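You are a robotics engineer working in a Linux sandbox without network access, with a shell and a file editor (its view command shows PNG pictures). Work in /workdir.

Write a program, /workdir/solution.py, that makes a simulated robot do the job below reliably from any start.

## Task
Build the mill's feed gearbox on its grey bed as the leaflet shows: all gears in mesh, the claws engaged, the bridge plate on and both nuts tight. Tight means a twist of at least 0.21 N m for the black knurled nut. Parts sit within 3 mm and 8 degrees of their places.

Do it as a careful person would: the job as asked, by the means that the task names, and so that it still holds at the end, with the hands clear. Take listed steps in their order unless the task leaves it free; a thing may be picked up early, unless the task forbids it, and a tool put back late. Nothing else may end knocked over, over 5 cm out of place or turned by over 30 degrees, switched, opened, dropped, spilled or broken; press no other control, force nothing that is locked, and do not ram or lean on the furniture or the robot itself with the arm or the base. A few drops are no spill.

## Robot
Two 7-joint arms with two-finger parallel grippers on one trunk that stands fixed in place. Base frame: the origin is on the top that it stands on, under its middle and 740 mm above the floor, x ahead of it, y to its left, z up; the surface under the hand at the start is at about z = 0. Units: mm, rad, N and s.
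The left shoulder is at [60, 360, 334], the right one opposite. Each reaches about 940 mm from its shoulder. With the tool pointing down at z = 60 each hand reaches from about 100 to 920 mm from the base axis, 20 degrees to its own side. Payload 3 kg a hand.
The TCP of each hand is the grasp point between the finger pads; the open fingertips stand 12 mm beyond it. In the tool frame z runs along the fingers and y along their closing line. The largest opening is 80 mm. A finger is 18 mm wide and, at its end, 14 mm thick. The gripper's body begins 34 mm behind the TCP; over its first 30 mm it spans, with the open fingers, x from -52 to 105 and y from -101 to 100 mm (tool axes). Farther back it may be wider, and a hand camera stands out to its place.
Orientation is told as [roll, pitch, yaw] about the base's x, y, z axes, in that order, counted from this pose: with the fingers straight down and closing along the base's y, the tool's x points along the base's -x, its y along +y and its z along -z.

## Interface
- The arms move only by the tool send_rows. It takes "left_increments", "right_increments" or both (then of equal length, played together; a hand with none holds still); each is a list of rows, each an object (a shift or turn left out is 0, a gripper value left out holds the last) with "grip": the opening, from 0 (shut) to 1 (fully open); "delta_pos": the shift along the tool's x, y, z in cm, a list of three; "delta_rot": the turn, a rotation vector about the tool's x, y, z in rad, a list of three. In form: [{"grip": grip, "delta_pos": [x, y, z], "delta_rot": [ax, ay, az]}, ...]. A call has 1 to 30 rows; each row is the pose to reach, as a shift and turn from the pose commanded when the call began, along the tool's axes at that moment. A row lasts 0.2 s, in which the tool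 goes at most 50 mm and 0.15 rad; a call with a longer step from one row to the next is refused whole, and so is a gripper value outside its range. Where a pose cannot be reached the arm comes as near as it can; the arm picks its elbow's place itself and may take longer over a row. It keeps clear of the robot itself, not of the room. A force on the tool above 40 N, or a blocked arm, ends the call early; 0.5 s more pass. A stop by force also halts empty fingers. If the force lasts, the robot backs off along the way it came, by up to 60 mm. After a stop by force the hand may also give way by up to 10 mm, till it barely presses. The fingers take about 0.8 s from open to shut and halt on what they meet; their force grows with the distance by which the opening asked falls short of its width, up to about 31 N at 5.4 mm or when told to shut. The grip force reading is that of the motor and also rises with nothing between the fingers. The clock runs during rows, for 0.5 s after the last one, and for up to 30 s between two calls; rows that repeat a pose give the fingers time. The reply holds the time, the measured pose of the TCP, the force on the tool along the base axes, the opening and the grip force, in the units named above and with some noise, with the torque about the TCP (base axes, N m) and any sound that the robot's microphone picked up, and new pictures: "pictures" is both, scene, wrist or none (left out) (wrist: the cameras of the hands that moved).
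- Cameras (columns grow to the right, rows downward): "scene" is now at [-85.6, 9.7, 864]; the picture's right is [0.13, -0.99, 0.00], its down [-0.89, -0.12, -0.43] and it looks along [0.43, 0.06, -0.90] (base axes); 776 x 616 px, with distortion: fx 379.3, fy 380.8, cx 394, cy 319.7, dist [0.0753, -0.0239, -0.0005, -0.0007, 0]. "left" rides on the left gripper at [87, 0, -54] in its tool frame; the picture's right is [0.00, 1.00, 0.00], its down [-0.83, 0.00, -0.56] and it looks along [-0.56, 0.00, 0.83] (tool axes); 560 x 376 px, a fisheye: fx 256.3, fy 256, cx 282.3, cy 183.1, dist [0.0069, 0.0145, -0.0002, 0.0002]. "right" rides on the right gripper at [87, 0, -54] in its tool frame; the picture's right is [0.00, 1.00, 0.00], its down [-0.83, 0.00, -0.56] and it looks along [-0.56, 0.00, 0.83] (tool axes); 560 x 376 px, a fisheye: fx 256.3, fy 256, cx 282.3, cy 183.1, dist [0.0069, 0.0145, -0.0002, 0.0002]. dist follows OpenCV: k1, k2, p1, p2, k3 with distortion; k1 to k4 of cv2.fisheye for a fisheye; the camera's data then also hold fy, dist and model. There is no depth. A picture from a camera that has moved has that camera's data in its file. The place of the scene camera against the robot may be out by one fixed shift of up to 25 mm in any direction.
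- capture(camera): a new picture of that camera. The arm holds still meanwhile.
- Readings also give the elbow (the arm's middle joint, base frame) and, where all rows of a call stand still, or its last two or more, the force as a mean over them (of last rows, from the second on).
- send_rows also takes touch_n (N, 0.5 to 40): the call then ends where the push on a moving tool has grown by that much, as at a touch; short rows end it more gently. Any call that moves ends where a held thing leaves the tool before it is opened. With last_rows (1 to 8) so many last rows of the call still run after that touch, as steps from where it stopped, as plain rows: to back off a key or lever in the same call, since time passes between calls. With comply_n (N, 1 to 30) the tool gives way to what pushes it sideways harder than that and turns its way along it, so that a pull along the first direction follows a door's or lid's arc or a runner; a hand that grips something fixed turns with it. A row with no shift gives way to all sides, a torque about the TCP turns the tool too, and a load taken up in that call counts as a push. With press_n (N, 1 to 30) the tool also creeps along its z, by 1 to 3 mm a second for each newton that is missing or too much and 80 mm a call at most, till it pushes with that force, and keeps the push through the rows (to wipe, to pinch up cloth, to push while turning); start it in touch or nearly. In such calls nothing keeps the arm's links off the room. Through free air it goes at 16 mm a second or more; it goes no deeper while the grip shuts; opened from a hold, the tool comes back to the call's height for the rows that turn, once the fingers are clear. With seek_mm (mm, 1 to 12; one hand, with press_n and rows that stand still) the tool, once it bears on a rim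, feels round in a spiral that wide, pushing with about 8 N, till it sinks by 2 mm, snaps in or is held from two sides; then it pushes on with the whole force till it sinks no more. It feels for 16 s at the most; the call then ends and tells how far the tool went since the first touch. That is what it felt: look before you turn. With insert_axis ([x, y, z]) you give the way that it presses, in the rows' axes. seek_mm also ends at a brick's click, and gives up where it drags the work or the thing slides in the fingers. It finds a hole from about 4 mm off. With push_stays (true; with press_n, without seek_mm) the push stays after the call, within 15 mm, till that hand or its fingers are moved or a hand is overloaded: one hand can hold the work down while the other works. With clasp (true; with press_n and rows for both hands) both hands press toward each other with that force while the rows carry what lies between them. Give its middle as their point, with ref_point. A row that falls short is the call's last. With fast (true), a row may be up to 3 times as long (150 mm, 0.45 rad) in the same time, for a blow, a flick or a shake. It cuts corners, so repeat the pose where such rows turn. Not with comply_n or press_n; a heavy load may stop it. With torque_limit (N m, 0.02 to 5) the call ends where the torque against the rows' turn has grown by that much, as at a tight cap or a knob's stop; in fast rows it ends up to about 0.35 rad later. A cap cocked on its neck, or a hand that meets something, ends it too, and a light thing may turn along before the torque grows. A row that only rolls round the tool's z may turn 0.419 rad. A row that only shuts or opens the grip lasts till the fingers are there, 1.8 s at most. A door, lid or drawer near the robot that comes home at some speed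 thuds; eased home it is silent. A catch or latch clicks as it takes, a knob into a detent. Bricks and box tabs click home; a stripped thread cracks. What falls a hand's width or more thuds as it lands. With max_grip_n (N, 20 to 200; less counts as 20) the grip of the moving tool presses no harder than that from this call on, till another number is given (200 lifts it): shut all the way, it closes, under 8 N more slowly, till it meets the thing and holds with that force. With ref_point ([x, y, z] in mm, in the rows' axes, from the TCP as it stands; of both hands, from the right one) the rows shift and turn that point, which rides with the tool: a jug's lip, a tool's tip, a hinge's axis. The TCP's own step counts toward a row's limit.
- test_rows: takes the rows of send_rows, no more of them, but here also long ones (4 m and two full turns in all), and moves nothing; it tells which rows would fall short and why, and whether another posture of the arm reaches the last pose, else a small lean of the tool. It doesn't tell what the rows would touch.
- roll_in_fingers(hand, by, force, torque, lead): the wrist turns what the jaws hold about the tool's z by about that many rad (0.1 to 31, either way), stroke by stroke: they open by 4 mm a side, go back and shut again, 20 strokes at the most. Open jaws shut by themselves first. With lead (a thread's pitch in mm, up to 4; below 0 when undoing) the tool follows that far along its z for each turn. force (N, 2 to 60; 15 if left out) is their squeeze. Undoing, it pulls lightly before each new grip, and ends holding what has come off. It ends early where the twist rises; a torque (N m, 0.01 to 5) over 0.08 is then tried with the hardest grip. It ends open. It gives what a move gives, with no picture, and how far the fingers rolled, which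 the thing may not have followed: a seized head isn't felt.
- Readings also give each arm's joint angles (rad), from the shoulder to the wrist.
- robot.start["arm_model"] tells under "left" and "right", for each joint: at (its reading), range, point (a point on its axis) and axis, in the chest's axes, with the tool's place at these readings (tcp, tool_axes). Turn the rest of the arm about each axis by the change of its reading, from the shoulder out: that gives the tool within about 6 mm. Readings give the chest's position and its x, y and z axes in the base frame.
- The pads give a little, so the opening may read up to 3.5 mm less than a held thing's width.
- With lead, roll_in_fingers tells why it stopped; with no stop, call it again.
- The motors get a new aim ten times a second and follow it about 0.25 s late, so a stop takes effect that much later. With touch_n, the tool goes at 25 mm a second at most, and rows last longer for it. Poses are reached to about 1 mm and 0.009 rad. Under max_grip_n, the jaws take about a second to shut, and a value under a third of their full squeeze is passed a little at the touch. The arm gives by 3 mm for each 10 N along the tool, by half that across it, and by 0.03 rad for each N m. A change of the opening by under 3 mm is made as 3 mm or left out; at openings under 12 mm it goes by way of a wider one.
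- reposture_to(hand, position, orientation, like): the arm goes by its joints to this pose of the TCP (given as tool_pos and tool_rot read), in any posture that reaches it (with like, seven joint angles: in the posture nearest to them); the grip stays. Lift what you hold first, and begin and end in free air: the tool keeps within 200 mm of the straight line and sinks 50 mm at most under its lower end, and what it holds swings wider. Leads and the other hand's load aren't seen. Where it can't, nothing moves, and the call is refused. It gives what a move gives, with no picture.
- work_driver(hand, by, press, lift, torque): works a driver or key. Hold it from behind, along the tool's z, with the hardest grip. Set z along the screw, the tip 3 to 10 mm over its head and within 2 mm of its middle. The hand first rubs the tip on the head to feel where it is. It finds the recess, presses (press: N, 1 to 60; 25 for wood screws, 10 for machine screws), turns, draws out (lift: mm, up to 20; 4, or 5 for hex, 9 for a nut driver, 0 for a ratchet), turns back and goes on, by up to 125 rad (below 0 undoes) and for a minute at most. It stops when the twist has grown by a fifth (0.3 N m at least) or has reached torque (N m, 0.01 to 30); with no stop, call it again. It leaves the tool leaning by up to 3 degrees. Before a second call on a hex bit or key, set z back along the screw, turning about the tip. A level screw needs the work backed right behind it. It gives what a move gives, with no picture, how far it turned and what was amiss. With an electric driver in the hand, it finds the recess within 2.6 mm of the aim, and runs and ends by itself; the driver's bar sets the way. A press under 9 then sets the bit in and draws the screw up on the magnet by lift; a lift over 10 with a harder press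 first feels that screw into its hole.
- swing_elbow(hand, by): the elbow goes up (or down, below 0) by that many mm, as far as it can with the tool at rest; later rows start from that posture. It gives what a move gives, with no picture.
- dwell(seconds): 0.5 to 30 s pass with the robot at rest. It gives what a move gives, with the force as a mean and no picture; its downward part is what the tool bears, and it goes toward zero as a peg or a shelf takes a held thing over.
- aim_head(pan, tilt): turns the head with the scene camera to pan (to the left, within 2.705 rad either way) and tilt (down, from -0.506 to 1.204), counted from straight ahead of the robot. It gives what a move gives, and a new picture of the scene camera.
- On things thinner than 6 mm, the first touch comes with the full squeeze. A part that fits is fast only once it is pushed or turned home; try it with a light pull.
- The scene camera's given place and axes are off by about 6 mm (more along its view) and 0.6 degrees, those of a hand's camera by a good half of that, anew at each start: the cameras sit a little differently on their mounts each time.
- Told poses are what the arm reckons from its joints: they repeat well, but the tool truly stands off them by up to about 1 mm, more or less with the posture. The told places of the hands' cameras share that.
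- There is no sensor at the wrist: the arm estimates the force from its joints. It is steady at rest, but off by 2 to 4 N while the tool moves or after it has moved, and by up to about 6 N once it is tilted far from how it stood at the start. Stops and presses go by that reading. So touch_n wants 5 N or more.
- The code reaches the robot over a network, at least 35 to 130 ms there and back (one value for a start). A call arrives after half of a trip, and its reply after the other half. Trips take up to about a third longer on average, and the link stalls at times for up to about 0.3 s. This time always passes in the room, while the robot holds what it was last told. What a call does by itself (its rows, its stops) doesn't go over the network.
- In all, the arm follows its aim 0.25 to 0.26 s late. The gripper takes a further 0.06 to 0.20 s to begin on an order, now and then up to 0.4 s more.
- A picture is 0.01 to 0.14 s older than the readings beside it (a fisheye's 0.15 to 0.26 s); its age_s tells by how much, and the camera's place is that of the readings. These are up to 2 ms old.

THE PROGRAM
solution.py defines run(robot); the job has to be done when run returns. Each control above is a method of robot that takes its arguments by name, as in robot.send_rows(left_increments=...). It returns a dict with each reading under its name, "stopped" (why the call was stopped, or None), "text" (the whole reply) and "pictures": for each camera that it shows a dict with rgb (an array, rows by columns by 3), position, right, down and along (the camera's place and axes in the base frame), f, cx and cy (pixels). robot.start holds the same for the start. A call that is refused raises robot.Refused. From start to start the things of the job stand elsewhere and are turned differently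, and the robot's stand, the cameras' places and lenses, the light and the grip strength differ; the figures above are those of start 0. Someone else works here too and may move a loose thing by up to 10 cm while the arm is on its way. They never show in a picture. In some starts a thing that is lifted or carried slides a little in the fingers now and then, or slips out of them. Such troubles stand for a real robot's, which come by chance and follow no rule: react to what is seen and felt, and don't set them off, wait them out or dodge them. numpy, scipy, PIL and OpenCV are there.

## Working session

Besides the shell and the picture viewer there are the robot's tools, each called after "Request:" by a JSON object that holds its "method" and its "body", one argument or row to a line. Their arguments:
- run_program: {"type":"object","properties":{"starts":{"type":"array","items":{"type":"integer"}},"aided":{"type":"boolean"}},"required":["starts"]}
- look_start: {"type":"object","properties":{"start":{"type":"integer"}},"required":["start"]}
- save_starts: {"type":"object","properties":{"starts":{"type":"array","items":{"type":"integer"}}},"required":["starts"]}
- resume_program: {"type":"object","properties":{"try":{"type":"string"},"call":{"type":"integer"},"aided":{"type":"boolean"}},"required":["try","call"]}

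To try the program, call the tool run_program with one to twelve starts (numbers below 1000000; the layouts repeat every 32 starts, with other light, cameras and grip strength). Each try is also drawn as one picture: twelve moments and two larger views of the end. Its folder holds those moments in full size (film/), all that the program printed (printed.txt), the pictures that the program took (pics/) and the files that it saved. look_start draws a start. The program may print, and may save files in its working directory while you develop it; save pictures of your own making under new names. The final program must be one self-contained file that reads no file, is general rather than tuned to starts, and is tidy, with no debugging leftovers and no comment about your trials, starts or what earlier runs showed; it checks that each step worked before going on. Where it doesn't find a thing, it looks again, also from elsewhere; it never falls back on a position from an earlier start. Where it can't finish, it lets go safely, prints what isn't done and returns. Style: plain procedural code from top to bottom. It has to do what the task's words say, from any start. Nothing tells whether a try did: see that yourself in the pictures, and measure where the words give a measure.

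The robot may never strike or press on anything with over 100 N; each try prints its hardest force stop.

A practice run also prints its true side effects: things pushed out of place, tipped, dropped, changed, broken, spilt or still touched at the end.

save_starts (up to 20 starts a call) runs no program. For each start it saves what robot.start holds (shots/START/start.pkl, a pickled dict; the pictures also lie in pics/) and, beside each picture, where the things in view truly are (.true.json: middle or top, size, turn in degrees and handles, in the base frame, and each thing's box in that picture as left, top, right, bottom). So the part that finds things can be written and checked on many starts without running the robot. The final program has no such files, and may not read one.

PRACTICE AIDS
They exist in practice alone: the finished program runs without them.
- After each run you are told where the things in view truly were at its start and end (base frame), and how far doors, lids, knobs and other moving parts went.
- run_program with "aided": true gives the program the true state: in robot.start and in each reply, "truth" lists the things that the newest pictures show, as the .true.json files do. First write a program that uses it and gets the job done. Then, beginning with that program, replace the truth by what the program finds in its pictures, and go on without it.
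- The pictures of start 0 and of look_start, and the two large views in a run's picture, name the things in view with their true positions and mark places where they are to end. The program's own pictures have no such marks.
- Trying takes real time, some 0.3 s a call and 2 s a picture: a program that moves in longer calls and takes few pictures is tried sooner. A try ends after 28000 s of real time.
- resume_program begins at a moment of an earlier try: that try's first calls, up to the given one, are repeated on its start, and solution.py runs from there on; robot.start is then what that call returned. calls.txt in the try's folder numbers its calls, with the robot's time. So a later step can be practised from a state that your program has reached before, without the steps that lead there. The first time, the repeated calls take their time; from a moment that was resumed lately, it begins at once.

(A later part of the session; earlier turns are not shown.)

```bash
cd /workdir && cat src/a_head.py src/b_arm.py
```

```text
"""Builds the mill's feed gearbox on its bed. Lengths are in mm, angles in rad, forces in N."""
import cv2
import numpy as np
from scipy.optimize import least_squares
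from scipy.spatial import KDTree
from scipy.spatial.transform import Rotation
import pickle, time  #DBG

UP = np.array([0., 0., 1.])
LEVEL = np.eye(3)[:2]
RING = np.array([(np.cos(angle), np.sin(angle), 0.) for angle in np.arange(36) * np.pi / 18])
ALL_YAWS = np.arange(24) * np.pi / 12

# The robot.
HANDS = ('right', 'left')
OTHER = {'right': 'left', 'left': 'right'}
SIDE = {'right': 1, 'left': -1}
DOWNWARD = np.diag([-1., 1., -1.])      # the tool's axes at roll = pitch = yaw = 0
UPPER_ARM, ELBOW_CRANK, FOREARM, WRIST_CRANK, HAND_LENGTH = 316., 82.5, 384., 88., 206.7
MOUNT = np.array([87., 0., -54.]), np.array([[0., -.827, -.5622], [1., 0., 0.], [0., -.5622, .827]])
TRAVEL_HEIGHT, APPROACH_HEIGHT = 195., 165.     # of the TCP, for moves by the joints and for straight ones
TILTS = (0., .2, .35, .55, .7, .85, .95)        # of the hand, where it cannot come straight down
DIPS = (-.42, -.55)                             # tilts in which it takes a lying part to stand it up
TIPPING_ANGLE = 1.45                            # by which it tips a part that is upside down
FINGER_ROOM, NARROW_ROOM = 14., 2.              # how much wider than a part the fingers come down
RELEASE_ROOM = 9.                               # and go up
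MOST_SLIDE = 8.                                 # by which a part may have slid down in the fingers
DETOUR_COST = 20.                               # of putting a part down and taking it again
NUT_TORQUE = .3                                 # N m

# Where a hand looks over the bench from: angle toward the other arm, distance from its shoulder, height and tilt.
NEAR_SPOTS = [(inward, 400., 300., .45) for inward in (-.35, .15, .65, 1.15)]
FAR_SPOTS = [(inward, 540., 290., .25) for inward in (1.1, .6, .1, -.5)] + [(inward, 400., 300., .45) for inward in (-.9, -1.45)]

# The bed. Places on it are counted along its length from the middle axle, positive toward the nearer stud.
BED_MIDDLE, BED_TOP, HOLE_RADIUS = -7.5, 20., 5.2
AXLE_PLACES, AXLE_TOP = (52.5, 0., -52.5), 81.
STUD_PLACES, STUD_TOP, THREAD_PITCH = (100., -115.), 86., 1.25
STAND_PLACES, STAND_FLOOR = (-40., 0., 40.), 6.
KIT_REACH = 440.        # the kit lies within this distance to either side of its bed
WALL_DISTANCE = 470.    # behind the bed

# Colours as middle and spread of (log brightness, log red/green, log blue/green) against the mat.
COLOURS = {
    'mat': ((0., 0., 0.), (2., .07, .06)),
    'grey': ((.25, .17, .11), (.3, .06, .06)),
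    'bright': ((.85, .19, .15), (.33, .06, .06)),
    'black': ((-.2, .17, .18), (.35, .07, .07)),
    'cream': ((.75, .25, 0.), (.35, .06, .07)),
    'brass': ((.3, .38, -.85), (.6, .14, .3)),
    'copper': ((-.1, .56, -.3), (.6, .17, .2)),
    'wood': ((.1, .46, -.28), (.35, .08, .1)),
    'blue': ((0., .03, .33), (.6, .1, .11)),
}

# The things as they stand upright, with heights from their foot.
#   size: length, width and height of a flat thing      body: (radius, bottom, top) of a round thing's cylinders
#   rims: (radius, height) of its sharp edges           teeth: their number and outer radius
#   face: (inner radius, outer radius, height) of the coloured face by which it is known
#   grips: (width between the fingers, height of the TCP, steepest tilt of the hand)
#   lying: height of the foot and slope of the axis when it lies on its side
THINGS = {
    'bed': dict(size=(265., 84., BED_TOP), colour='grey'),
    'lugs': dict(size=(310., 26., 10.), colour='grey'),
    'stand': dict(size=(128., 48., 20.), colour='wood'),
    'plate': dict(size=(244., 30., 10.), colour='bright', grips=[(30., 13.5, .35)]),
    'stud': dict(body=[(4., 0., 66.)], rims=[(3., 66.)]),
    'axle': dict(body=[(5., 0., 76.)], rims=[(2.9, 0.), (2.9, 76.)], colour='bright', face=(0., 3., 76.),
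                 grips=[(10., 63., 1.)], lying=(5., 0.), reversible=True),
    'bush': dict(body=[(12.4, 0., 4.), (7.9, 4., 47.)], colour='copper', face=(4.5, 8., 47.),
                 rims=[(5., 0.), (12.4, 0.), (12.4, 4.), (7.9, 46.8), (5., 46.8)],
                 grips=[(16., 42., 1.)], lying=(12.7, -.104)),
    'black gear': dict(body=[(14.5, 0., 12.), (12.2, 12., 42.)], teeth=(14, 20.), colour='black', face=(8.5, 12.2, 42.),
                       rims=[(8.2, 0.), (14.5, 0.), (14.5, 11.2), (12.2, 41.3), (8.2, 41.3)],
                       grips=[(24., 39., 1.)], lying=(22., -.24)),
    'steel gear': dict(body=[(31.7, 0., 12.), (13.6, 12., 18.)], teeth=(28, 37.5), colour='bright', face=(14., 32., 12.), height=23.,
                       rims=[(8.1, 0.), (31.7, 0.), (31.7, 11.), (13.6, 17.2), (8.1, 17.2)],
                       grips=[(27., 24.7, .35), (74., 13.5, .85)], lying=(37., 0.)),
    'spacer': dict(body=[(12.3, 0., 23.)], colour='bright', face=(8.5, 12.3, 22.5),
                   rims=[(8.1, 0.), (12.3, 0.), (12.3, 22.1), (8.1, 22.1)],
                   grips=[(24., 26., 1.)], lying=(12., 0.), reversible=True),
    'brass gear': dict(body=[(17., 5., 17.), (12., 17., 24.)], teeth=(16, 22.5), colour='brass',
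                       face=(9., 18., 20.), rims=[(8.1, 5.5), (17., 5.5), (17., 16.3), (12., 23.3), (8.1, 23.3)],
                       grips=[(44., 19., 1.), (24., 30., .35)], lying=(22., 0.)),
    'cream gear': dict(body=[(29.3, 0., 12.), (13.6, 12., 19.)], teeth=(26, 35.), colour='cream', face=(9., 30., 12.),
                       rims=[(8.1, 0.), (29.3, 0.), (29.3, 11.), (13.6, 18.), (8.1, 18.)],
                       grips=[(69., 13.5, .85), (27., 25., .35)], lying=(34.5, 0.)),
    'pillar': dict(body=[(10.2, 0., 48.)], colour='blue', face=(4., 10.3, 47.5),
                   rims=[(4., 0.), (10.2, 0.), (10.2, 47.2), (4., 47.2)],
                   grips=[(20., 42., 1.)], lying=(10., 0.), reversible=True),
    'nut': dict(body=[(8.7, 0., 5.), (14.8, 5., 17.)], colour='black', face=(5., 14.4, 17.),
                rims=[(4.4, .3), (8.7, .3), (8.7, 5.), (14.8, 5.5), (14.8, 16.2), (4.4, 16.2)],
                grips=[(29., 17., 1.)], lying=(14.6, 0.)),
}

# The leaflet's steps as (part, place on the bed, height of the part's foot when it is home).
STEPS = ([('axle', along, 5.) for along in AXLE_PLACES] + [('bush', along, 20.) for along in AXLE_PLACES] +
         [('black gear', 52.5, 24.), ('steel gear', 0., 24.), ('spacer', -52.5, 24.), ('brass gear', 0., 42.),
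          ('cream gear', -52.5, 47.)] + [('pillar', along, 20.) for along in STUD_PLACES] +
         [('plate', BED_MIDDLE, 68.)] + [('nut', along, 78.) for along in STUD_PLACES])

# Parts that may have to be turned to go home: how high they stand when teeth or claws meet end on, and the turns to try.
TURNS = {'steel gear': (12., (.11, .055, -.055, .028, -.083, .083, -.028)),
         'cream gear': (12., (.12, .06, -.06, .03, -.09, .09, -.03)),
         'brass gear': (5., (.7, -.7, .35, -.35, 1.05, -1.05)),
         'plate': (0., (.012, -.012, .024, -.024))}

S = {}      # all that the program has learnt so far


class Stuck(Exception):
    """A step cannot be finished."""


class Dropped(Exception):
    """The part has left the fingers."""


# ---------------------------------------------------------------- geometry

def turn(axis, angle):
    x, y, z = axis
    k = np.array([[0., -z, y], [z, 0., -x], [-y, x, 0.]])
    return np.eye(3) + np.sin(angle) * k + (1 - np.cos(angle)) * k @ k


def turn_vector(matrix):
    return cv2.Rodrigues(matrix)[0].ravel()


def dot(a, b):
    return np.sum(a * b, -1, keepdims=True)


def wrap(angle, period=2 * np.pi):
    return (angle + period / 2) % period - period / 2


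def heading(angle):
    return np.stack([np.cos(angle), np.sin(angle), np.zeros_like(angle)], -1)


def bearing(vector):
    return float(np.arctan2(vector[1], vector[0]))


def at_height(point, z):
    return np.array([point[0], point[1], z], float)


def apart(a, b):
    return float(np.hypot(a[0] - b[0], a[1] - b[1]))


def floor_grid(centre, reach_x, reach_y, cell):
    xs, ys = (centre[axis] + np.linspace(-reach, reach, round(2 * reach / cell) + 1) for axis, reach in enumerate((reach_x, reach_y)))
    return np.dstack(np.meshgrid(xs, ys, [0.], indexing='ij'))


def yaw_of(axes):
    return bearing(axes[:, 1]) - np.pi / 2


def tool_axes(yaw, tilt=0.):
    """Fingers down; a tilt about the closing line lifts the camera's side of the hand."""
    return turn(UP, yaw) @ turn((0., 1., 0.), tilt) @ DOWNWARD


# ---------------------------------------------------------------- things
# A thing has a kind, the place of its foot, a yaw, and a lean by which its top is tipped toward that yaw.

def add_thing(kind, place, yaw=0., loose=True):
    S['things'].append(dict(kind=kind, place=place, yaw=yaw, lean=0., loose=loose, failed=set()))
    return S['things'][-1]


def is_flat(kind):
    return 'size' in THINGS[kind]


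def height_of(kind):
    return THINGS[kind]['size'][2] if is_flat(kind) else THINGS[kind].get('height', THINGS[kind]['body'][-1][2])


def axes_of(thing):
    return turn(UP, thing['yaw']) @ turn((0., 1., 0.), thing['lean'])


def middle_of(thing):
    return thing['place'] + axes_of(thing)[:, 2] * height_of(thing['kind']) / 2


def shell(kind):
    """The cylinders of a round thing, teeth included."""
    body = THINGS[kind]['body']
    widest = max(body)[0]
    return [(THINGS[kind].get('teeth', (0, widest))[1] if radius == widest else radius, bottom, top) for radius, bottom, top in body]


def column(radius, bottom, top):
    rings = [(r, top) for r in np.arange(radius, 0, -8.)] + [(radius, z) for z in np.arange(bottom, top - 3, 10.)]
    return np.vstack([r * RING[::1 if r > 14 else 3] + z * UP for r, z in rings])


def cloud(thing):
    """Points on the outside of a thing."""
    if is_flat(thing['kind']):
        length, width, top = THINGS[thing['kind']]['size']
        face = floor_grid((0, 0), length / 2, width / 2, 4.)
        edge = np.vstack([face[0], face[-1], face[:, 0], face[:, -1]])
        points = np.vstack([face.reshape(-1, 3) + top * UP] + [edge + z * UP for z in np.arange(0., top, 5.)])
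    else:
        points = np.vstack([column(*piece) for piece in shell(thing['kind'])])
    return thing['place'] + points @ axes_of(thing).T


def footprint(thing, points, margin):
    """Which of these points lie within the margin of a thing, seen from above."""
    kind = thing['kind']
    local = np.abs((points - middle_of(thing)) @ turn(UP, thing['yaw']))[..., :2]
    if is_flat(kind):
        return (local - np.array(THINGS[kind]['size'][:2]) / 2).max(-1) < margin
    if is_lying(thing):
        return (local - (height_of(kind) / 2, max(shell(kind))[0])).max(-1) < margin
    return np.linalg.norm(local, axis=-1) < max(shell(kind))[0] + margin


def is_lying(thing):
    return 0 < thing['lean'] < np.pi


def others_than(thing):
    return [other for other in S['things'] if other is not thing]


def on_bed(hand, along, z=0.):
    """A point over the bed's middle line, as that arm reckons it."""
    x, y, yaw = S['bed'][hand]
    return np.array([x, y, z]) + along * heading(yaw)


# ---------------------------------------------------------------- the arms

def call(name, **arguments):
    reply = getattr(S['robot'], name)(**arguments)
    if 'left_tool_pos' in reply:
        S['reading'] = reply
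    if reply.get('stopped') and 'touch_n' not in arguments and 'torque_limit' not in arguments: log('   STOP', name, reply['stopped'][:150], [pose(h)[0] for h in HANDS])  #DBG
    if 'sound' in reply.get('text', ''): log('   SOUND', reply['text'][reply['text'].find('sound'):][:80])  #DBG
    return reply


def pose(hand):
    reading = S['reading']
    axes = Rotation.from_euler('xyz', reading[hand + '_tool_rot']).as_matrix() @ DOWNWARD
    return np.array(reading[hand + '_tool_pos']), axes


def opening(hand):
    return S['reading'][hand + '_gripper_width']


def shoulder(hand):
    return np.array(S['model'][hand]['point'][0]) + S['chest']


def around_shoulder(hand, inward, distance, z, tilt=0.):
    """The pose at that angle (toward the other arm) and distance from a shoulder, with the camera on the near side."""
    angle = SIDE[hand] * inward
    return at_height(shoulder(hand) + distance * heading(angle), z), tool_axes(angle, tilt)


def posture(hand, pos, axes):
    """The easiest joint angles for a pose and how strained they are, or None where there are none.
    They are sought over the last joint's range and both ways of the wrist. The left arm mirrors the right."""
    mirror = np.array([1., SIDE[hand], 1.])
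    tool_x, tool_y, tool_z = (axes * np.outer(mirror, mirror)).T
    q7 = np.tile(np.arange(-3.4, 1.85, .1), 2)[:, None]
    crank = np.sin(q7) * tool_y - np.cos(q7) * tool_x
    wrist = (pos - shoulder(hand)) * mirror - HAND_LENGTH * tool_z - WRIST_CRANK * crank

    bends = np.linspace(3.1, .5, 60)
    along = FOREARM + UPPER_ARM * np.cos(bends) + ELBOW_CRANK * np.sin(bends)
    across = ELBOW_CRANK * (np.cos(bends) - 1) - UPPER_ARM * np.sin(bends)
    span = np.sqrt(dot(wrist, wrist))
    q4, along, across = (np.interp(span, np.hypot(along, across), table) for table in (bends, along, across))

    ratio = along / np.hypot(dot(wrist, crank), dot(wrist, tool_z))
    way = np.repeat([-1, 1], len(q7) // 2)[:, None]
    q6 = wrap(np.arctan2(dot(wrist, crank), dot(wrist, tool_z)) + way * np.arccos(np.minimum(ratio, 1)))
    forearm = np.cos(q6) * tool_z + np.sin(q6) * crank
    fore_x = (wrist - along * forearm) / across
    upper, upper_x = np.cos(q4) * forearm - np.sin(q4) * fore_x, np.sin(q4) * forearm + np.cos(q4) * fore_x
    wrist_x = np.sin(q6) * tool_z - np.cos(q6) * crank
    q5 = np.arctan2(dot(wrist_x, np.cross(forearm, fore_x)), dot(wrist_x, fore_x))
    lean = np.where(dot(upper * (1, 1, 0), wrist) < 0, -1, 1)
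    q1 = np.arctan2(lean * upper[:, 1:2], lean * upper[:, :1])
    q2 = lean * np.arccos(np.clip(upper[:, 2:], -1, 1))
    hinge = heading(q1[:, 0] + np.pi / 2)
    q3 = np.arctan2(dot(upper_x, hinge), dot(upper_x, np.cross(hinge, upper)))

    joints = np.hstack([q1, q2, q3, q4, q5, q6, q7])
    low, high = np.transpose(S['model'][hand]['range'])
    elbow_height = UPPER_ARM * upper[:, 2] + ELBOW_CRANK * upper_x[:, 2]
    valid = ((joints > low + .035) & (joints < high - .035)).all(1) & (ratio[:, 0] < 1) & (q4[:, 0] > .62)
    valid &= (elbow_height > 0) & (np.abs(q5[:, 0]) < 1.7) & (wrist[:, 2] + shoulder(hand)[2] > 150)
    if not valid.any():
        return None
    strain = (320 - elbow_height) / 80 + (1.5 * np.abs(q5) + .15 * (q7 + .7) ** 2 + 6 * np.maximum(np.abs(q4 - 1.9) - .9, 0))[:, 0]
    best = np.where(valid, strain, np.inf).argmin()
    return joints[best], strain[best]


def tool_pose(hand, joints):
    model = S['model'][hand]
    pos, axes = np.array(model['tcp']), np.transpose(model['tool_axes'])
    for point, axis, angle in list(zip(model['point'], model['axis'], joints - model['at']))[::-1]:
        pos, axes = point + turn(axis, angle) @ (pos - point), turn(axis, angle) @ axes
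    return pos + S['chest'], axes


def check_hold(hand):
    held = S['held']
    if held and held['hand'] == hand:
        if 'left the tool' in (S['reading']['stopped'] or '') or opening(hand) < held['width'] - 5:
            raise Dropped


def jump(hand, pos, axes):
    """Goes to a pose by the joints, if the way is clear. Tells whether it got there."""
    found = posture(hand, pos, axes)
    if found is None or not way_is_clear(hand, found[0]):
        return False
    try:
        reply = call('reposture_to', hand=hand, position=pos.tolist(), like=found[0].tolist(),
                     orientation=Rotation.from_matrix(axes @ DOWNWARD).as_euler('xyz').tolist())
    except S['robot'].Refused as refusal:
        log('   refused', hand, pose(hand)[0], pos, np.array(S['reading'][hand + '_joint angles']), found[0], refusal)  #DBG
        return False
    arrived = not reply['stopped'] and np.linalg.norm(pose(hand)[0] - pos) < 5
    S['aim'][hand] = (pos, axes) if arrived else pose(hand)
    check_hold(hand)
    return arrived


def row_to(hand, pos, axes, share=1.):
    start, start_axes = S['aim'][hand]
    return dict(delta_pos=(share * start_axes.T @ (pos - start) / 10).tolist(),
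                delta_rot=(share * turn_vector(start_axes.T @ axes)).tolist())


def can_reach(hand, *poses):
    """Whether the hand can go straight from one of these poses to the next."""
    text = call('test_rows', **{hand + '_increments': [row_to(hand, *goal) for goal in poses]})['text']
    if 'fall short' in text: log('   test_rows', hand, poses[-1][0], text[text.find('row '):][:110])  #DBG
    return 'fall short' not in text


def move(hand, pos=None, axes=None, width=None, step=40., rest=0, **options):
    """Goes straight to a pose in steps, sets the opening, and then holds still for some rows. Tells whether it got there."""
    start, start_axes = S['aim'][hand]
    pos = start if pos is None else pos
    axes = start_axes if axes is None else axes
    steps = max(np.linalg.norm(pos - start) / step, np.linalg.norm(turn_vector(start_axes.T @ axes)) / .12)
    count = int(np.clip(np.ceil(steps), 1, 30 - rest))
    rows = [row_to(hand, pos, axes, min(number / count, 1)) for number in range(1, count + rest + 1)]
    if width is not None:
        rows = [dict(row, grip=float(np.clip(width / 80, 0, 1))) for row in rows]
    reply = call('send_rows', **{hand + '_increments': rows}, **options)
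    arrived = not reply['stopped'] and np.linalg.norm(pose(hand)[0] - pos) < 4
    S['aim'][hand] = (pos, axes) if arrived and 'press_n' not in options else pose(hand)
    check_hold(hand)
    return arrived


def set_opening(hand, width):
    move(hand, width=width, rest=3)


def rise(hand, z=APPROACH_HEIGHT):
    pos = S['aim'][hand][0]
    if pos[2] < z - 1:
        move(hand, at_height(pos, z))


def look(hand):
    move(hand, rest=1, pictures='wrist')
    keep(hand, S['reading']['pictures'][hand])  #DBG
    return make_view(hand, S['reading']['pictures'][hand], *pose(hand))
```

```bash
cd /workdir && cat src/f_plan.py src/f_refind.py
```

```text
# ---------------------------------------------------------------- keeping clear

def robot_body(hand):
    """Points on the mast, the arms' bases and the other arm's shoulder."""
    mast = at_height(S['chest'], 0.)
    pieces = [(mast, 55., 0., 15.), (mast, 37., 15., 140.), (mast - (35., 0., 0.), 37., 140., 450.),
              (shoulder(hand), 94., 0., 200.), (shoulder(OTHER[hand]), 101., 0., 240.), (shoulder(OTHER[hand]), 125., 240., 420.)]
    return np.vstack([at_height(centre, 0.) + column(*piece) for centre, *piece in pieces])


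def obstacles(hand, skip, built=False):
    """Points on all that stands about, but for one thing; if asked, with the gearbox as it will be before its plate."""
    things = others_than(skip)
    if built:
        things += [dict(kind=kind, place=on_bed(hand, along, seat), yaw=0., lean=0.)
                   for kind, along, seat in STEPS if kind not in ('plate', 'nut')]
    return np.vstack([S['clutter'], robot_body(hand)] + [cloud(thing) for thing in things])


def gaps(points, pos, axes, width):
    """How far each piece of the hand is from the nearest of these points."""
    inner = min(width, 80.) / 2
    pieces = np.array([
        [(-9, inner, -10), (9, inner + 14, 12)],        # finger tips
        [(-11, inner, -34), (11, inner + 28, -10)],     # finger roots
        [(-31, 0, -100), (31, 45, -34)],                # palm
        [(-31, 45, -100), (31, 102, -34)],              # ends of the body
        [(-53, 0, -100), (-31, 40, -44)],               # plug
        [(31, 0, -100), (106, 18, -42)],                # camera
        [(-60, 0, -260), (60, 60, -100)],               # wrist
    ], np.float32)
    local = np.float32((points - pos) @ axes)
    local = local[(np.abs(local + (0, 0, 120)) < (125, 125, 150)).all(1), None]
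    local[..., 1] = np.abs(local[..., 1])
    return np.maximum(pieces[:, 0] - local, local - pieces[:, 1]).max(2).min(0, initial=99.)


def ways_to(hand, points, place, foot, width, tilt, yaws):
    """The poses, as (cost, position, axes), in which the hand can come down among these points till a foot
    (given in the tool's axes) is at that place; the roomiest and easiest first."""
    points = points[np.linalg.norm(points[:, :2] - place[:2], axis=1) < 330]
    ways = []
    for yaw in yaws:
        axes = tool_axes(yaw, tilt)
        pos = place - axes @ foot
        found = posture(hand, pos, axes)
        over = at_height(pos, APPROACH_HEIGHT)
        if found and posture(hand, over, axes):
            room = np.minimum(gaps(points, pos, axes, width), gaps(points, over, axes, 80.))
            if room.min() > 0:
                ways.append((10 * np.exp(-room / 4).sum() + found[1] + 4 * abs(tilt), pos, axes))
    return sorted(ways, key=lambda way: way[0])


# ---------------------------------------------------------------- getting about

def in_the_open(hand, pos, axes):
    """The pose above and ahead of this one that is far enough from the robot's body for a move by the joints."""
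    x = pos[0]
    for centre, radius in ((shoulder(OTHER[hand]), 295.), (S['chest'], 240.), (shoulder(hand), 310.)):
        if abs(pos[1] - centre[1]) < radius:
            x = max(x, centre[0] + np.sqrt(radius ** 2 - (pos[1] - centre[1]) ** 2))
    spot = np.array([x, pos[1], max(pos[2], TRAVEL_HEIGHT)])
    return spot, turn(UP, bearing(spot - shoulder(hand)) - bearing(pos - shoulder(hand))) @ axes


def way_is_clear(hand, joints):
    """Whether the hand and its load pass all tall things when the arm goes evenly to these joint angles."""
    held = S['held'] if S['held'] and S['held']['hand'] == hand else dict(thing=None, points=np.zeros((1, 3)))
    points = np.vstack([S['clutter']] + [cloud(thing) for thing in others_than(held['thing'])])
    points = points[points[:, 2] > 40]
    tree, room = KDTree(points), []
    for between in np.linspace(S['reading'][hand + '_joint angles'], joints, 25):
        pos, axes = tool_pose(hand, between)
        room.append(min(gaps(points, pos, axes, 80.).min(), tree.query(pos + held['points'] @ axes.T, distance_upper_bound=30.)[0].min()))
    if min(room) < min(room[0], room[-1], 13.) - 1: log('   way not clear', pose(hand)[0], pos, np.array(room).round())  #DBG
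    return min(room) >= min(room[0], room[-1], 13.) - 1


def withdraw(hand):
    rise(hand)
    pos, axes = S['aim'][hand]
    spot, spot_axes = in_the_open(hand, pos, axes)
    if np.linalg.norm(spot - pos) > 1:
        move(hand, spot, spot_axes)


def swing(hand, pos, axes):
    """Takes a hand from wherever it is to a pose in the open. Where it needs room it goes by way of high points
    near the shoulder, and if need be in its easiest attitude."""
    withdraw(hand)
    start, start_axes = S['aim'][hand]
    for point, kept_axes in ((start, start_axes), (start, None), (pos, None), (pos, axes)):
        if jump(hand, pos, axes):
            return True
        spot, easy_axes = around_shoulder(hand, SIDE[hand] * bearing(point - shoulder(hand)), 420., 280.)
        jump(hand, in_the_open(hand, spot, easy_axes)[0], easy_axes if kept_axes is None else kept_axes)
    return jump(hand, pos, axes)


def travel(hand, pos, axes, *beyond):
    """Brings a hand to a pose over the bench from which it can go straight on to the poses beyond,
    with the other arm out of the way. Tells whether it got there."""
    spot, spot_axes = in_the_open(hand, pos, axes)
    if posture(hand, spot, spot_axes) is None:
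        return False
    if S['working'] != hand:
        roomy = hand == 'right' or (S['bed'] and S['bed'][hand][1] < 150)
        swing(OTHER[hand], *around_shoulder(OTHER[hand], -1.4 if roomy else -.4, 500., 380.))
        S['working'] = hand
    if not swing(hand, spot, spot_axes):
        return False
    if np.allclose(spot, pos) and not beyond:
        return True
    return can_reach(hand, (pos, axes), *beyond) and move(hand, pos, axes)


def come_over(hand, ways):
    """Brings the hand over its goal in the first of these ways that the robot can go down in. Tells whether it did."""
    return any(travel(hand, at_height(pos, APPROACH_HEIGHT), axes, (pos, axes)) for _, pos, axes in ways[:4])


# ---------------------------------------------------------------- keeping track of the parts

def shift_thing(thing, place, yaw):
    spin = wrap(yaw - thing['yaw'], np.pi)
    if thing['kind'] == 'stand':
        for axle in S['things']:
            if axle['kind'] == 'axle' and axle['loose'] and axle['place'][2] == STAND_FLOOR:
                axle.update(place=place + turn(UP, spin) @ (axle['place'] - thing['place']), failed=set())
    thing.update(place=place, yaw=thing['yaw'] + spin, failed=set())


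def follow_moves(view):
    """Takes note of loose things near the hand that no longer stand where they stood."""
    for thing in S['things']:
        if not thing['loose'] or thing['lean'] or thing['place'][2] > 0 or apart(thing['place'], view['pos']) > 260:
            continue
        others, grid = [other for other in others_than(thing) if other['kind'] != 'axle'], floor_grid(thing['place'], 130, 130, 2.)
        here = best_spot([view], thing['kind'], grid, others, thing['place'])
        if here[0] < .25 and shows(view, thing['place'] + 20 * UP, 15.):
            score, place, yaw = best_spot([view], thing['kind'], grid, others)
            log('   gone', thing['kind'], thing['place'], '%.2f' % here[0], '-> %.2f' % score, place, 'err %.1f' % terr(thing, S['reading'].get('truth')))  #DBG
            if score > max(.25, 2 * here[0]):
                log('   MOVED', thing['kind'], 'err %.1f' % terr(dict(thing, place=place), S['reading'].get('truth')))  #DBG
                shift_thing(thing, place, yaw)


def posed(thing, middle, yaw, lean):
    """A copy of a round thing in that attitude, resting on the level of that point with its middle over it."""
    copy = dict(thing, place=np.zeros(3), yaw=yaw, lean=lean)
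    rest = THINGS[thing['kind']]['lying'][0] if is_lying(copy) else height_of(thing['kind']) if lean else 0.
    return dict(copy, place=middle + at_height(-middle_of(copy), rest))


def silhouette(view, thing):
    mask = np.zeros(view['open'].shape, np.float32)
    pieces = [cloud(thing)] if is_flat(thing['kind']) else [
        thing['place'] + np.vstack([radius * RING + z * UP for z in ends]) @ axes_of(thing).T for radius, *ends in shell(thing['kind'])]
    for points in pieces:
        cv2.fillConvexPoly(mask, cv2.convexHull(np.int32(project(view, points) * 4)), 1, shift=2)
    return mask


def evidence_of(view, thing):
    """How much each pixel looks like this part, and whether it counts: flat things are a background, others hide it."""
    coloured = np.minimum(2 * likeness(view, THINGS[thing['kind']]['colour']), 1)
    evidence, weight = np.maximum(coloured, .6 - 1.2 * likeness(view, 'mat')), view['open'].copy()
    for other in others_than(thing):
        covered = cv2.dilate(silhouette(view, other), np.ones((5, 5))) > 0
        if is_flat(other['kind']):
            evidence[covered] = (coloured * (1 - likeness(view, THINGS[other['kind']]['colour'])))[covered]
        else:
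            weight[covered] = 0
    return evidence, weight


def shape_scores(view, evidence, weight, thing, shifts):
    """How well the pixels that look like a part fill its silhouette, and no more, with the part shifted by each of these."""
    inside = silhouette(view, thing)
    wider = cv2.dilate(inside, np.ones((9, 9)))
    x, y, width, height = cv2.boundingRect(np.uint8(wider))
    if min(width, height) < 10:
        return np.zeros(len(shifts))
    middle = project(view, middle_of(thing)[None])
    corners = project(view, middle_of(thing) + shifts) - middle + (x, y)
    means = []
    for mask in (inside, wider - inside):
        mask = mask[y:y + height, x:x + width]
        total, seen = (sample(cv2.matchTemplate(image, mask, cv2.TM_CCORR), corners) for image in (evidence * weight, weight))
        means.append(total / np.maximum(seen, .5 * mask.sum() + 1))
    return means[0] - means[1]


def fit_attitude(view, thing):
    """Fits a round thing's place, and its yaw if it lies, to its edges. Returns the fitted copy and its score."""
    place, score = fit_edges([view], thing, LEVEL, 6.)
    best = dict(thing, place=place)
    for step in (.12, .04) if is_lying(thing) else ():
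        middle = middle_of(best)
        for yaw in best['yaw'] + step * np.array([-2, -1, 1, 2]):
            trial = dict(best, yaw=yaw)
            trial['place'] = trial['place'] + middle - middle_of(trial)
            place, trial_score = fit_edges([view], trial, LEVEL, 1.)
            if trial_score > score:
                best, score = dict(trial, place=place), trial_score
    return best, score


def floor_under(point):
    return max([0.] + [thing['place'][2] + height_of(thing['kind']) for thing in S['things']
                       if is_flat(thing['kind']) and footprint(thing, point, 0.)])


def identify(views, thing, near):
    """How a round part lies near this point, as a fitted copy and its score."""
    shape, shifts = THINGS[thing['kind']], floor_grid((0, 0), 30, 30, 2.).reshape(-1, 3)
    groups = [[(0., 0.)], [(yaw, np.pi / 2 - shape['lying'][1]) for yaw in ALL_YAWS[:12]]]
    if not shape.get('reversible'):
        groups += [[(0., np.pi)], [(yaw + np.pi, lean) for yaw, lean in groups[1]]]
    seen, fits = [(view, *evidence_of(view, thing)) for view in views], []
    for floor in {floor_under(near + offset) for offset in 15 * RING[::9]}:
        for group in groups:
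            trials = []
            for yaw, lean in group:
                trial = posed(thing, at_height(near, floor), yaw, lean)
                scores = np.mean([shape_scores(*sight, trial, shifts) for sight in seen], 0)
                trials.append((scores.max(), dict(trial, place=trial['place'] + shifts[scores.argmax()])))
            filled, trial = max(trials, key=lambda entry: entry[0])
            fitted = [fit_attitude(view, trial) for view in views]
            spread = np.ptp([middle_of(fit) for fit, _ in fitted], axis=0).max()
            edges = [(score - .3) * len(outline(fit, camera_place(view)[0])[0]) / 120 for view, (fit, score) in zip(views, fitted)]
            fits.append((filled + np.mean(edges) - .015 * spread, fitted[-1][0]))
            log('      try lean %.2f yaw %.2f floor %.0f' % (trial['lean'], trial['yaw'], floor), middle_of(fitted[-1][0]), 'filled %.2f' % filled, np.array([score for _, score in fitted]), np.array(edges), 'spread %.1f' % spread, '=> %.2f' % fits[-1][0])  #DBG
    return max(fits, key=lambda entry: entry[0])


def likely_places(views, thing):
    """Places that now look like a part of that kind and did not at first, the likeliest first."""
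    kind, home = thing['kind'], at_height(thing['place'], 0.)
    grid = floor_grid((270, S['bed'][S['working']][1]), 420, KIT_REACH + 340, 3.)
    size = max(min(max(shell(kind))[0], 14.), 6.)
    total, weight = np.zeros((2,) + grid.shape[:2], np.float32)
    for view in views:
        evidence, counts = evidence_of(view, thing)
        pixels = project(view, grid + size * UP)
        share = sample(counts, pixels) * np.float32(400 / np.maximum(np.linalg.norm(grid - camera_place(view)[0], axis=2), 300)) ** 6
        total += share * sample(evidence, pixels)
        weight += share
    radius = np.linalg.norm(floor_grid((0, 0), 51, 51, 3.), axis=2)
    now = total / (weight + .05)
    scores = mean_over(now, radius < size) - mean_over(now, (radius > 36) & (radius < 51))
    before = cv2.dilate(1 - np.minimum(2 * mosaic(S['views'], 'mat', grid, 4.), 1), np.ones((3, 3)))
    for first in S['stock']:
        before[footprint(first, grid, 10 + height_of(first['kind']) / 2)] = 0
    scores -= .7 * mean_over(before, radius < size) + np.linalg.norm(grid - home, axis=2) / 2500
    D['map'] = (now, before, scores)  #DBG
    return [place for score, place, _ in peaks(scores, grid, 3, 45.) if score > .12]


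def look_closely(place):
    """Up to two close pictures of a place from different sides."""
    for hand in sorted(S['hands'], key=lambda hand: abs(apart(place, shoulder(hand)) - 480) - 100 * (hand == S['working'])):
        points, views = obstacles(hand, None), []
        for tilt in (0., .35, .7):
            ways = ways_to(hand, points, place, tool_axes(0., tilt).T @ (-50 * np.sin(tilt), 0., -105.), 90., tilt, ALL_YAWS)
            for _ in range(2):
                ways = [way for way in ways if all(abs(wrap(yaw_of(way[2]) - yaw_of(view['axes']))) > 1. for view in views)]
                if len(views) < 2 and come_over(hand, ways):
                    pos, axes = S['aim'][hand]
                    move(hand, at_height(pos, 105.), width=80., rest=2)
                    views.append(look(hand))
        if views:
            return views
    return []


def look_about(point):
    hand, views = S['working'], []
    line = point - shoulder(hand)
    for inward in (0., -.35, .35):
        if travel(hand, *around_shoulder(hand, SIDE[hand] * bearing(line) + inward, np.clip(np.hypot(*line[:2]) + 40, 380, 600), 260., .4)):
            views.append(look(hand))
    return views


def find_plate(views, plate):
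    score, place, yaw = best_spot(views, 'plate', floor_grid(plate['place'], 260, 260, 2.), others_than(plate))
    log('   PLATE', score, place, yaw, lost_truth(plate))  #DBG
    if score > .4:
        plate.update(place=place, yaw=yaw, failed=set())
    return score > .4


def find_standing_axle(views, axle, near):
    """An axle's polished side mirrors the mat, so only its edges tell whether it stands there, perhaps in the stand."""
    fits = [fit_edges(views, dict(axle, place=at_height(near, floor), lean=0.), LEVEL, 12.) for floor in (floor_under(near), STAND_FLOOR)]
    place, score = max(fits, key=lambda fit: fit[1])
    log('   STANDING', fits, lost_truth(axle))  #DBG
    if score > .44 and not any(footprint(other, place, 4.) for other in others_than(axle) if not is_flat(other['kind'])):
        axle.update(place=place, lean=0., failed=set())
        return True
    return False


def find_again(thing):
    """Looks for a part that is not as it was: at its last place, close by, and then all over the bench."""
    rise(S['working'])
    set_opening(S['working'], 80.)
    for stage in range(4):
        D['tag'] = 'search_' + thing['kind'][:5]; D['info'] = dict(thing)  #DBG
        views = [] if stage == 0 else look_about(thing['place']) if stage == 1 else look_over_bench()
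        if thing['kind'] == 'plate':
            if views and find_plate(views, thing):
                return
            continue
        for place in likely_places(views, thing) if views else [at_height(middle_of(thing), 0.)]:
            D['tag'] = 'close_' + thing['kind'][:5]; D['info'] = dict(thing, near=place)  #DBG
            close = look_closely(place)
            if close and thing['kind'] == 'axle' and find_standing_axle(close, thing, place):
                return
            score, found = identify(close, thing, place) if close else (0., thing)
            log('   CANDIDATE', stage, thing['kind'], place, '%.2f' % score, middle_of(found), 'lean %.2f yaw %.2f' % (found['lean'], found['yaw']), 'truly', lost_truth(thing))  #DBG
            if score > .6 and apart(middle_of(found), place) < 29:
                return thing.update(found, failed=set())
    raise Stuck('the %s was not found again' % thing['kind'])


def measure(view, thing):
    """Measures a part's place closely. Tells whether it is there."""
    if thing['kind'] == 'plate':
        return fit_plate(view, thing)
    found, score = fit_attitude(view, thing)
    log('   fit', thing['kind'], found['place'], 'moved', found['place'] - thing['place'], '%.2f' % (found['yaw'] - thing['yaw']), 'score %.2f' % score, 'truth %.1f' % terr(found, S['reading'].get('truth')))  #DBG
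    if score < .4 or (thing['place'][2] == 0 and identify([view], thing, thing['place'])[1]['lean']):
        return False
    thing.update(found)
    return True
```

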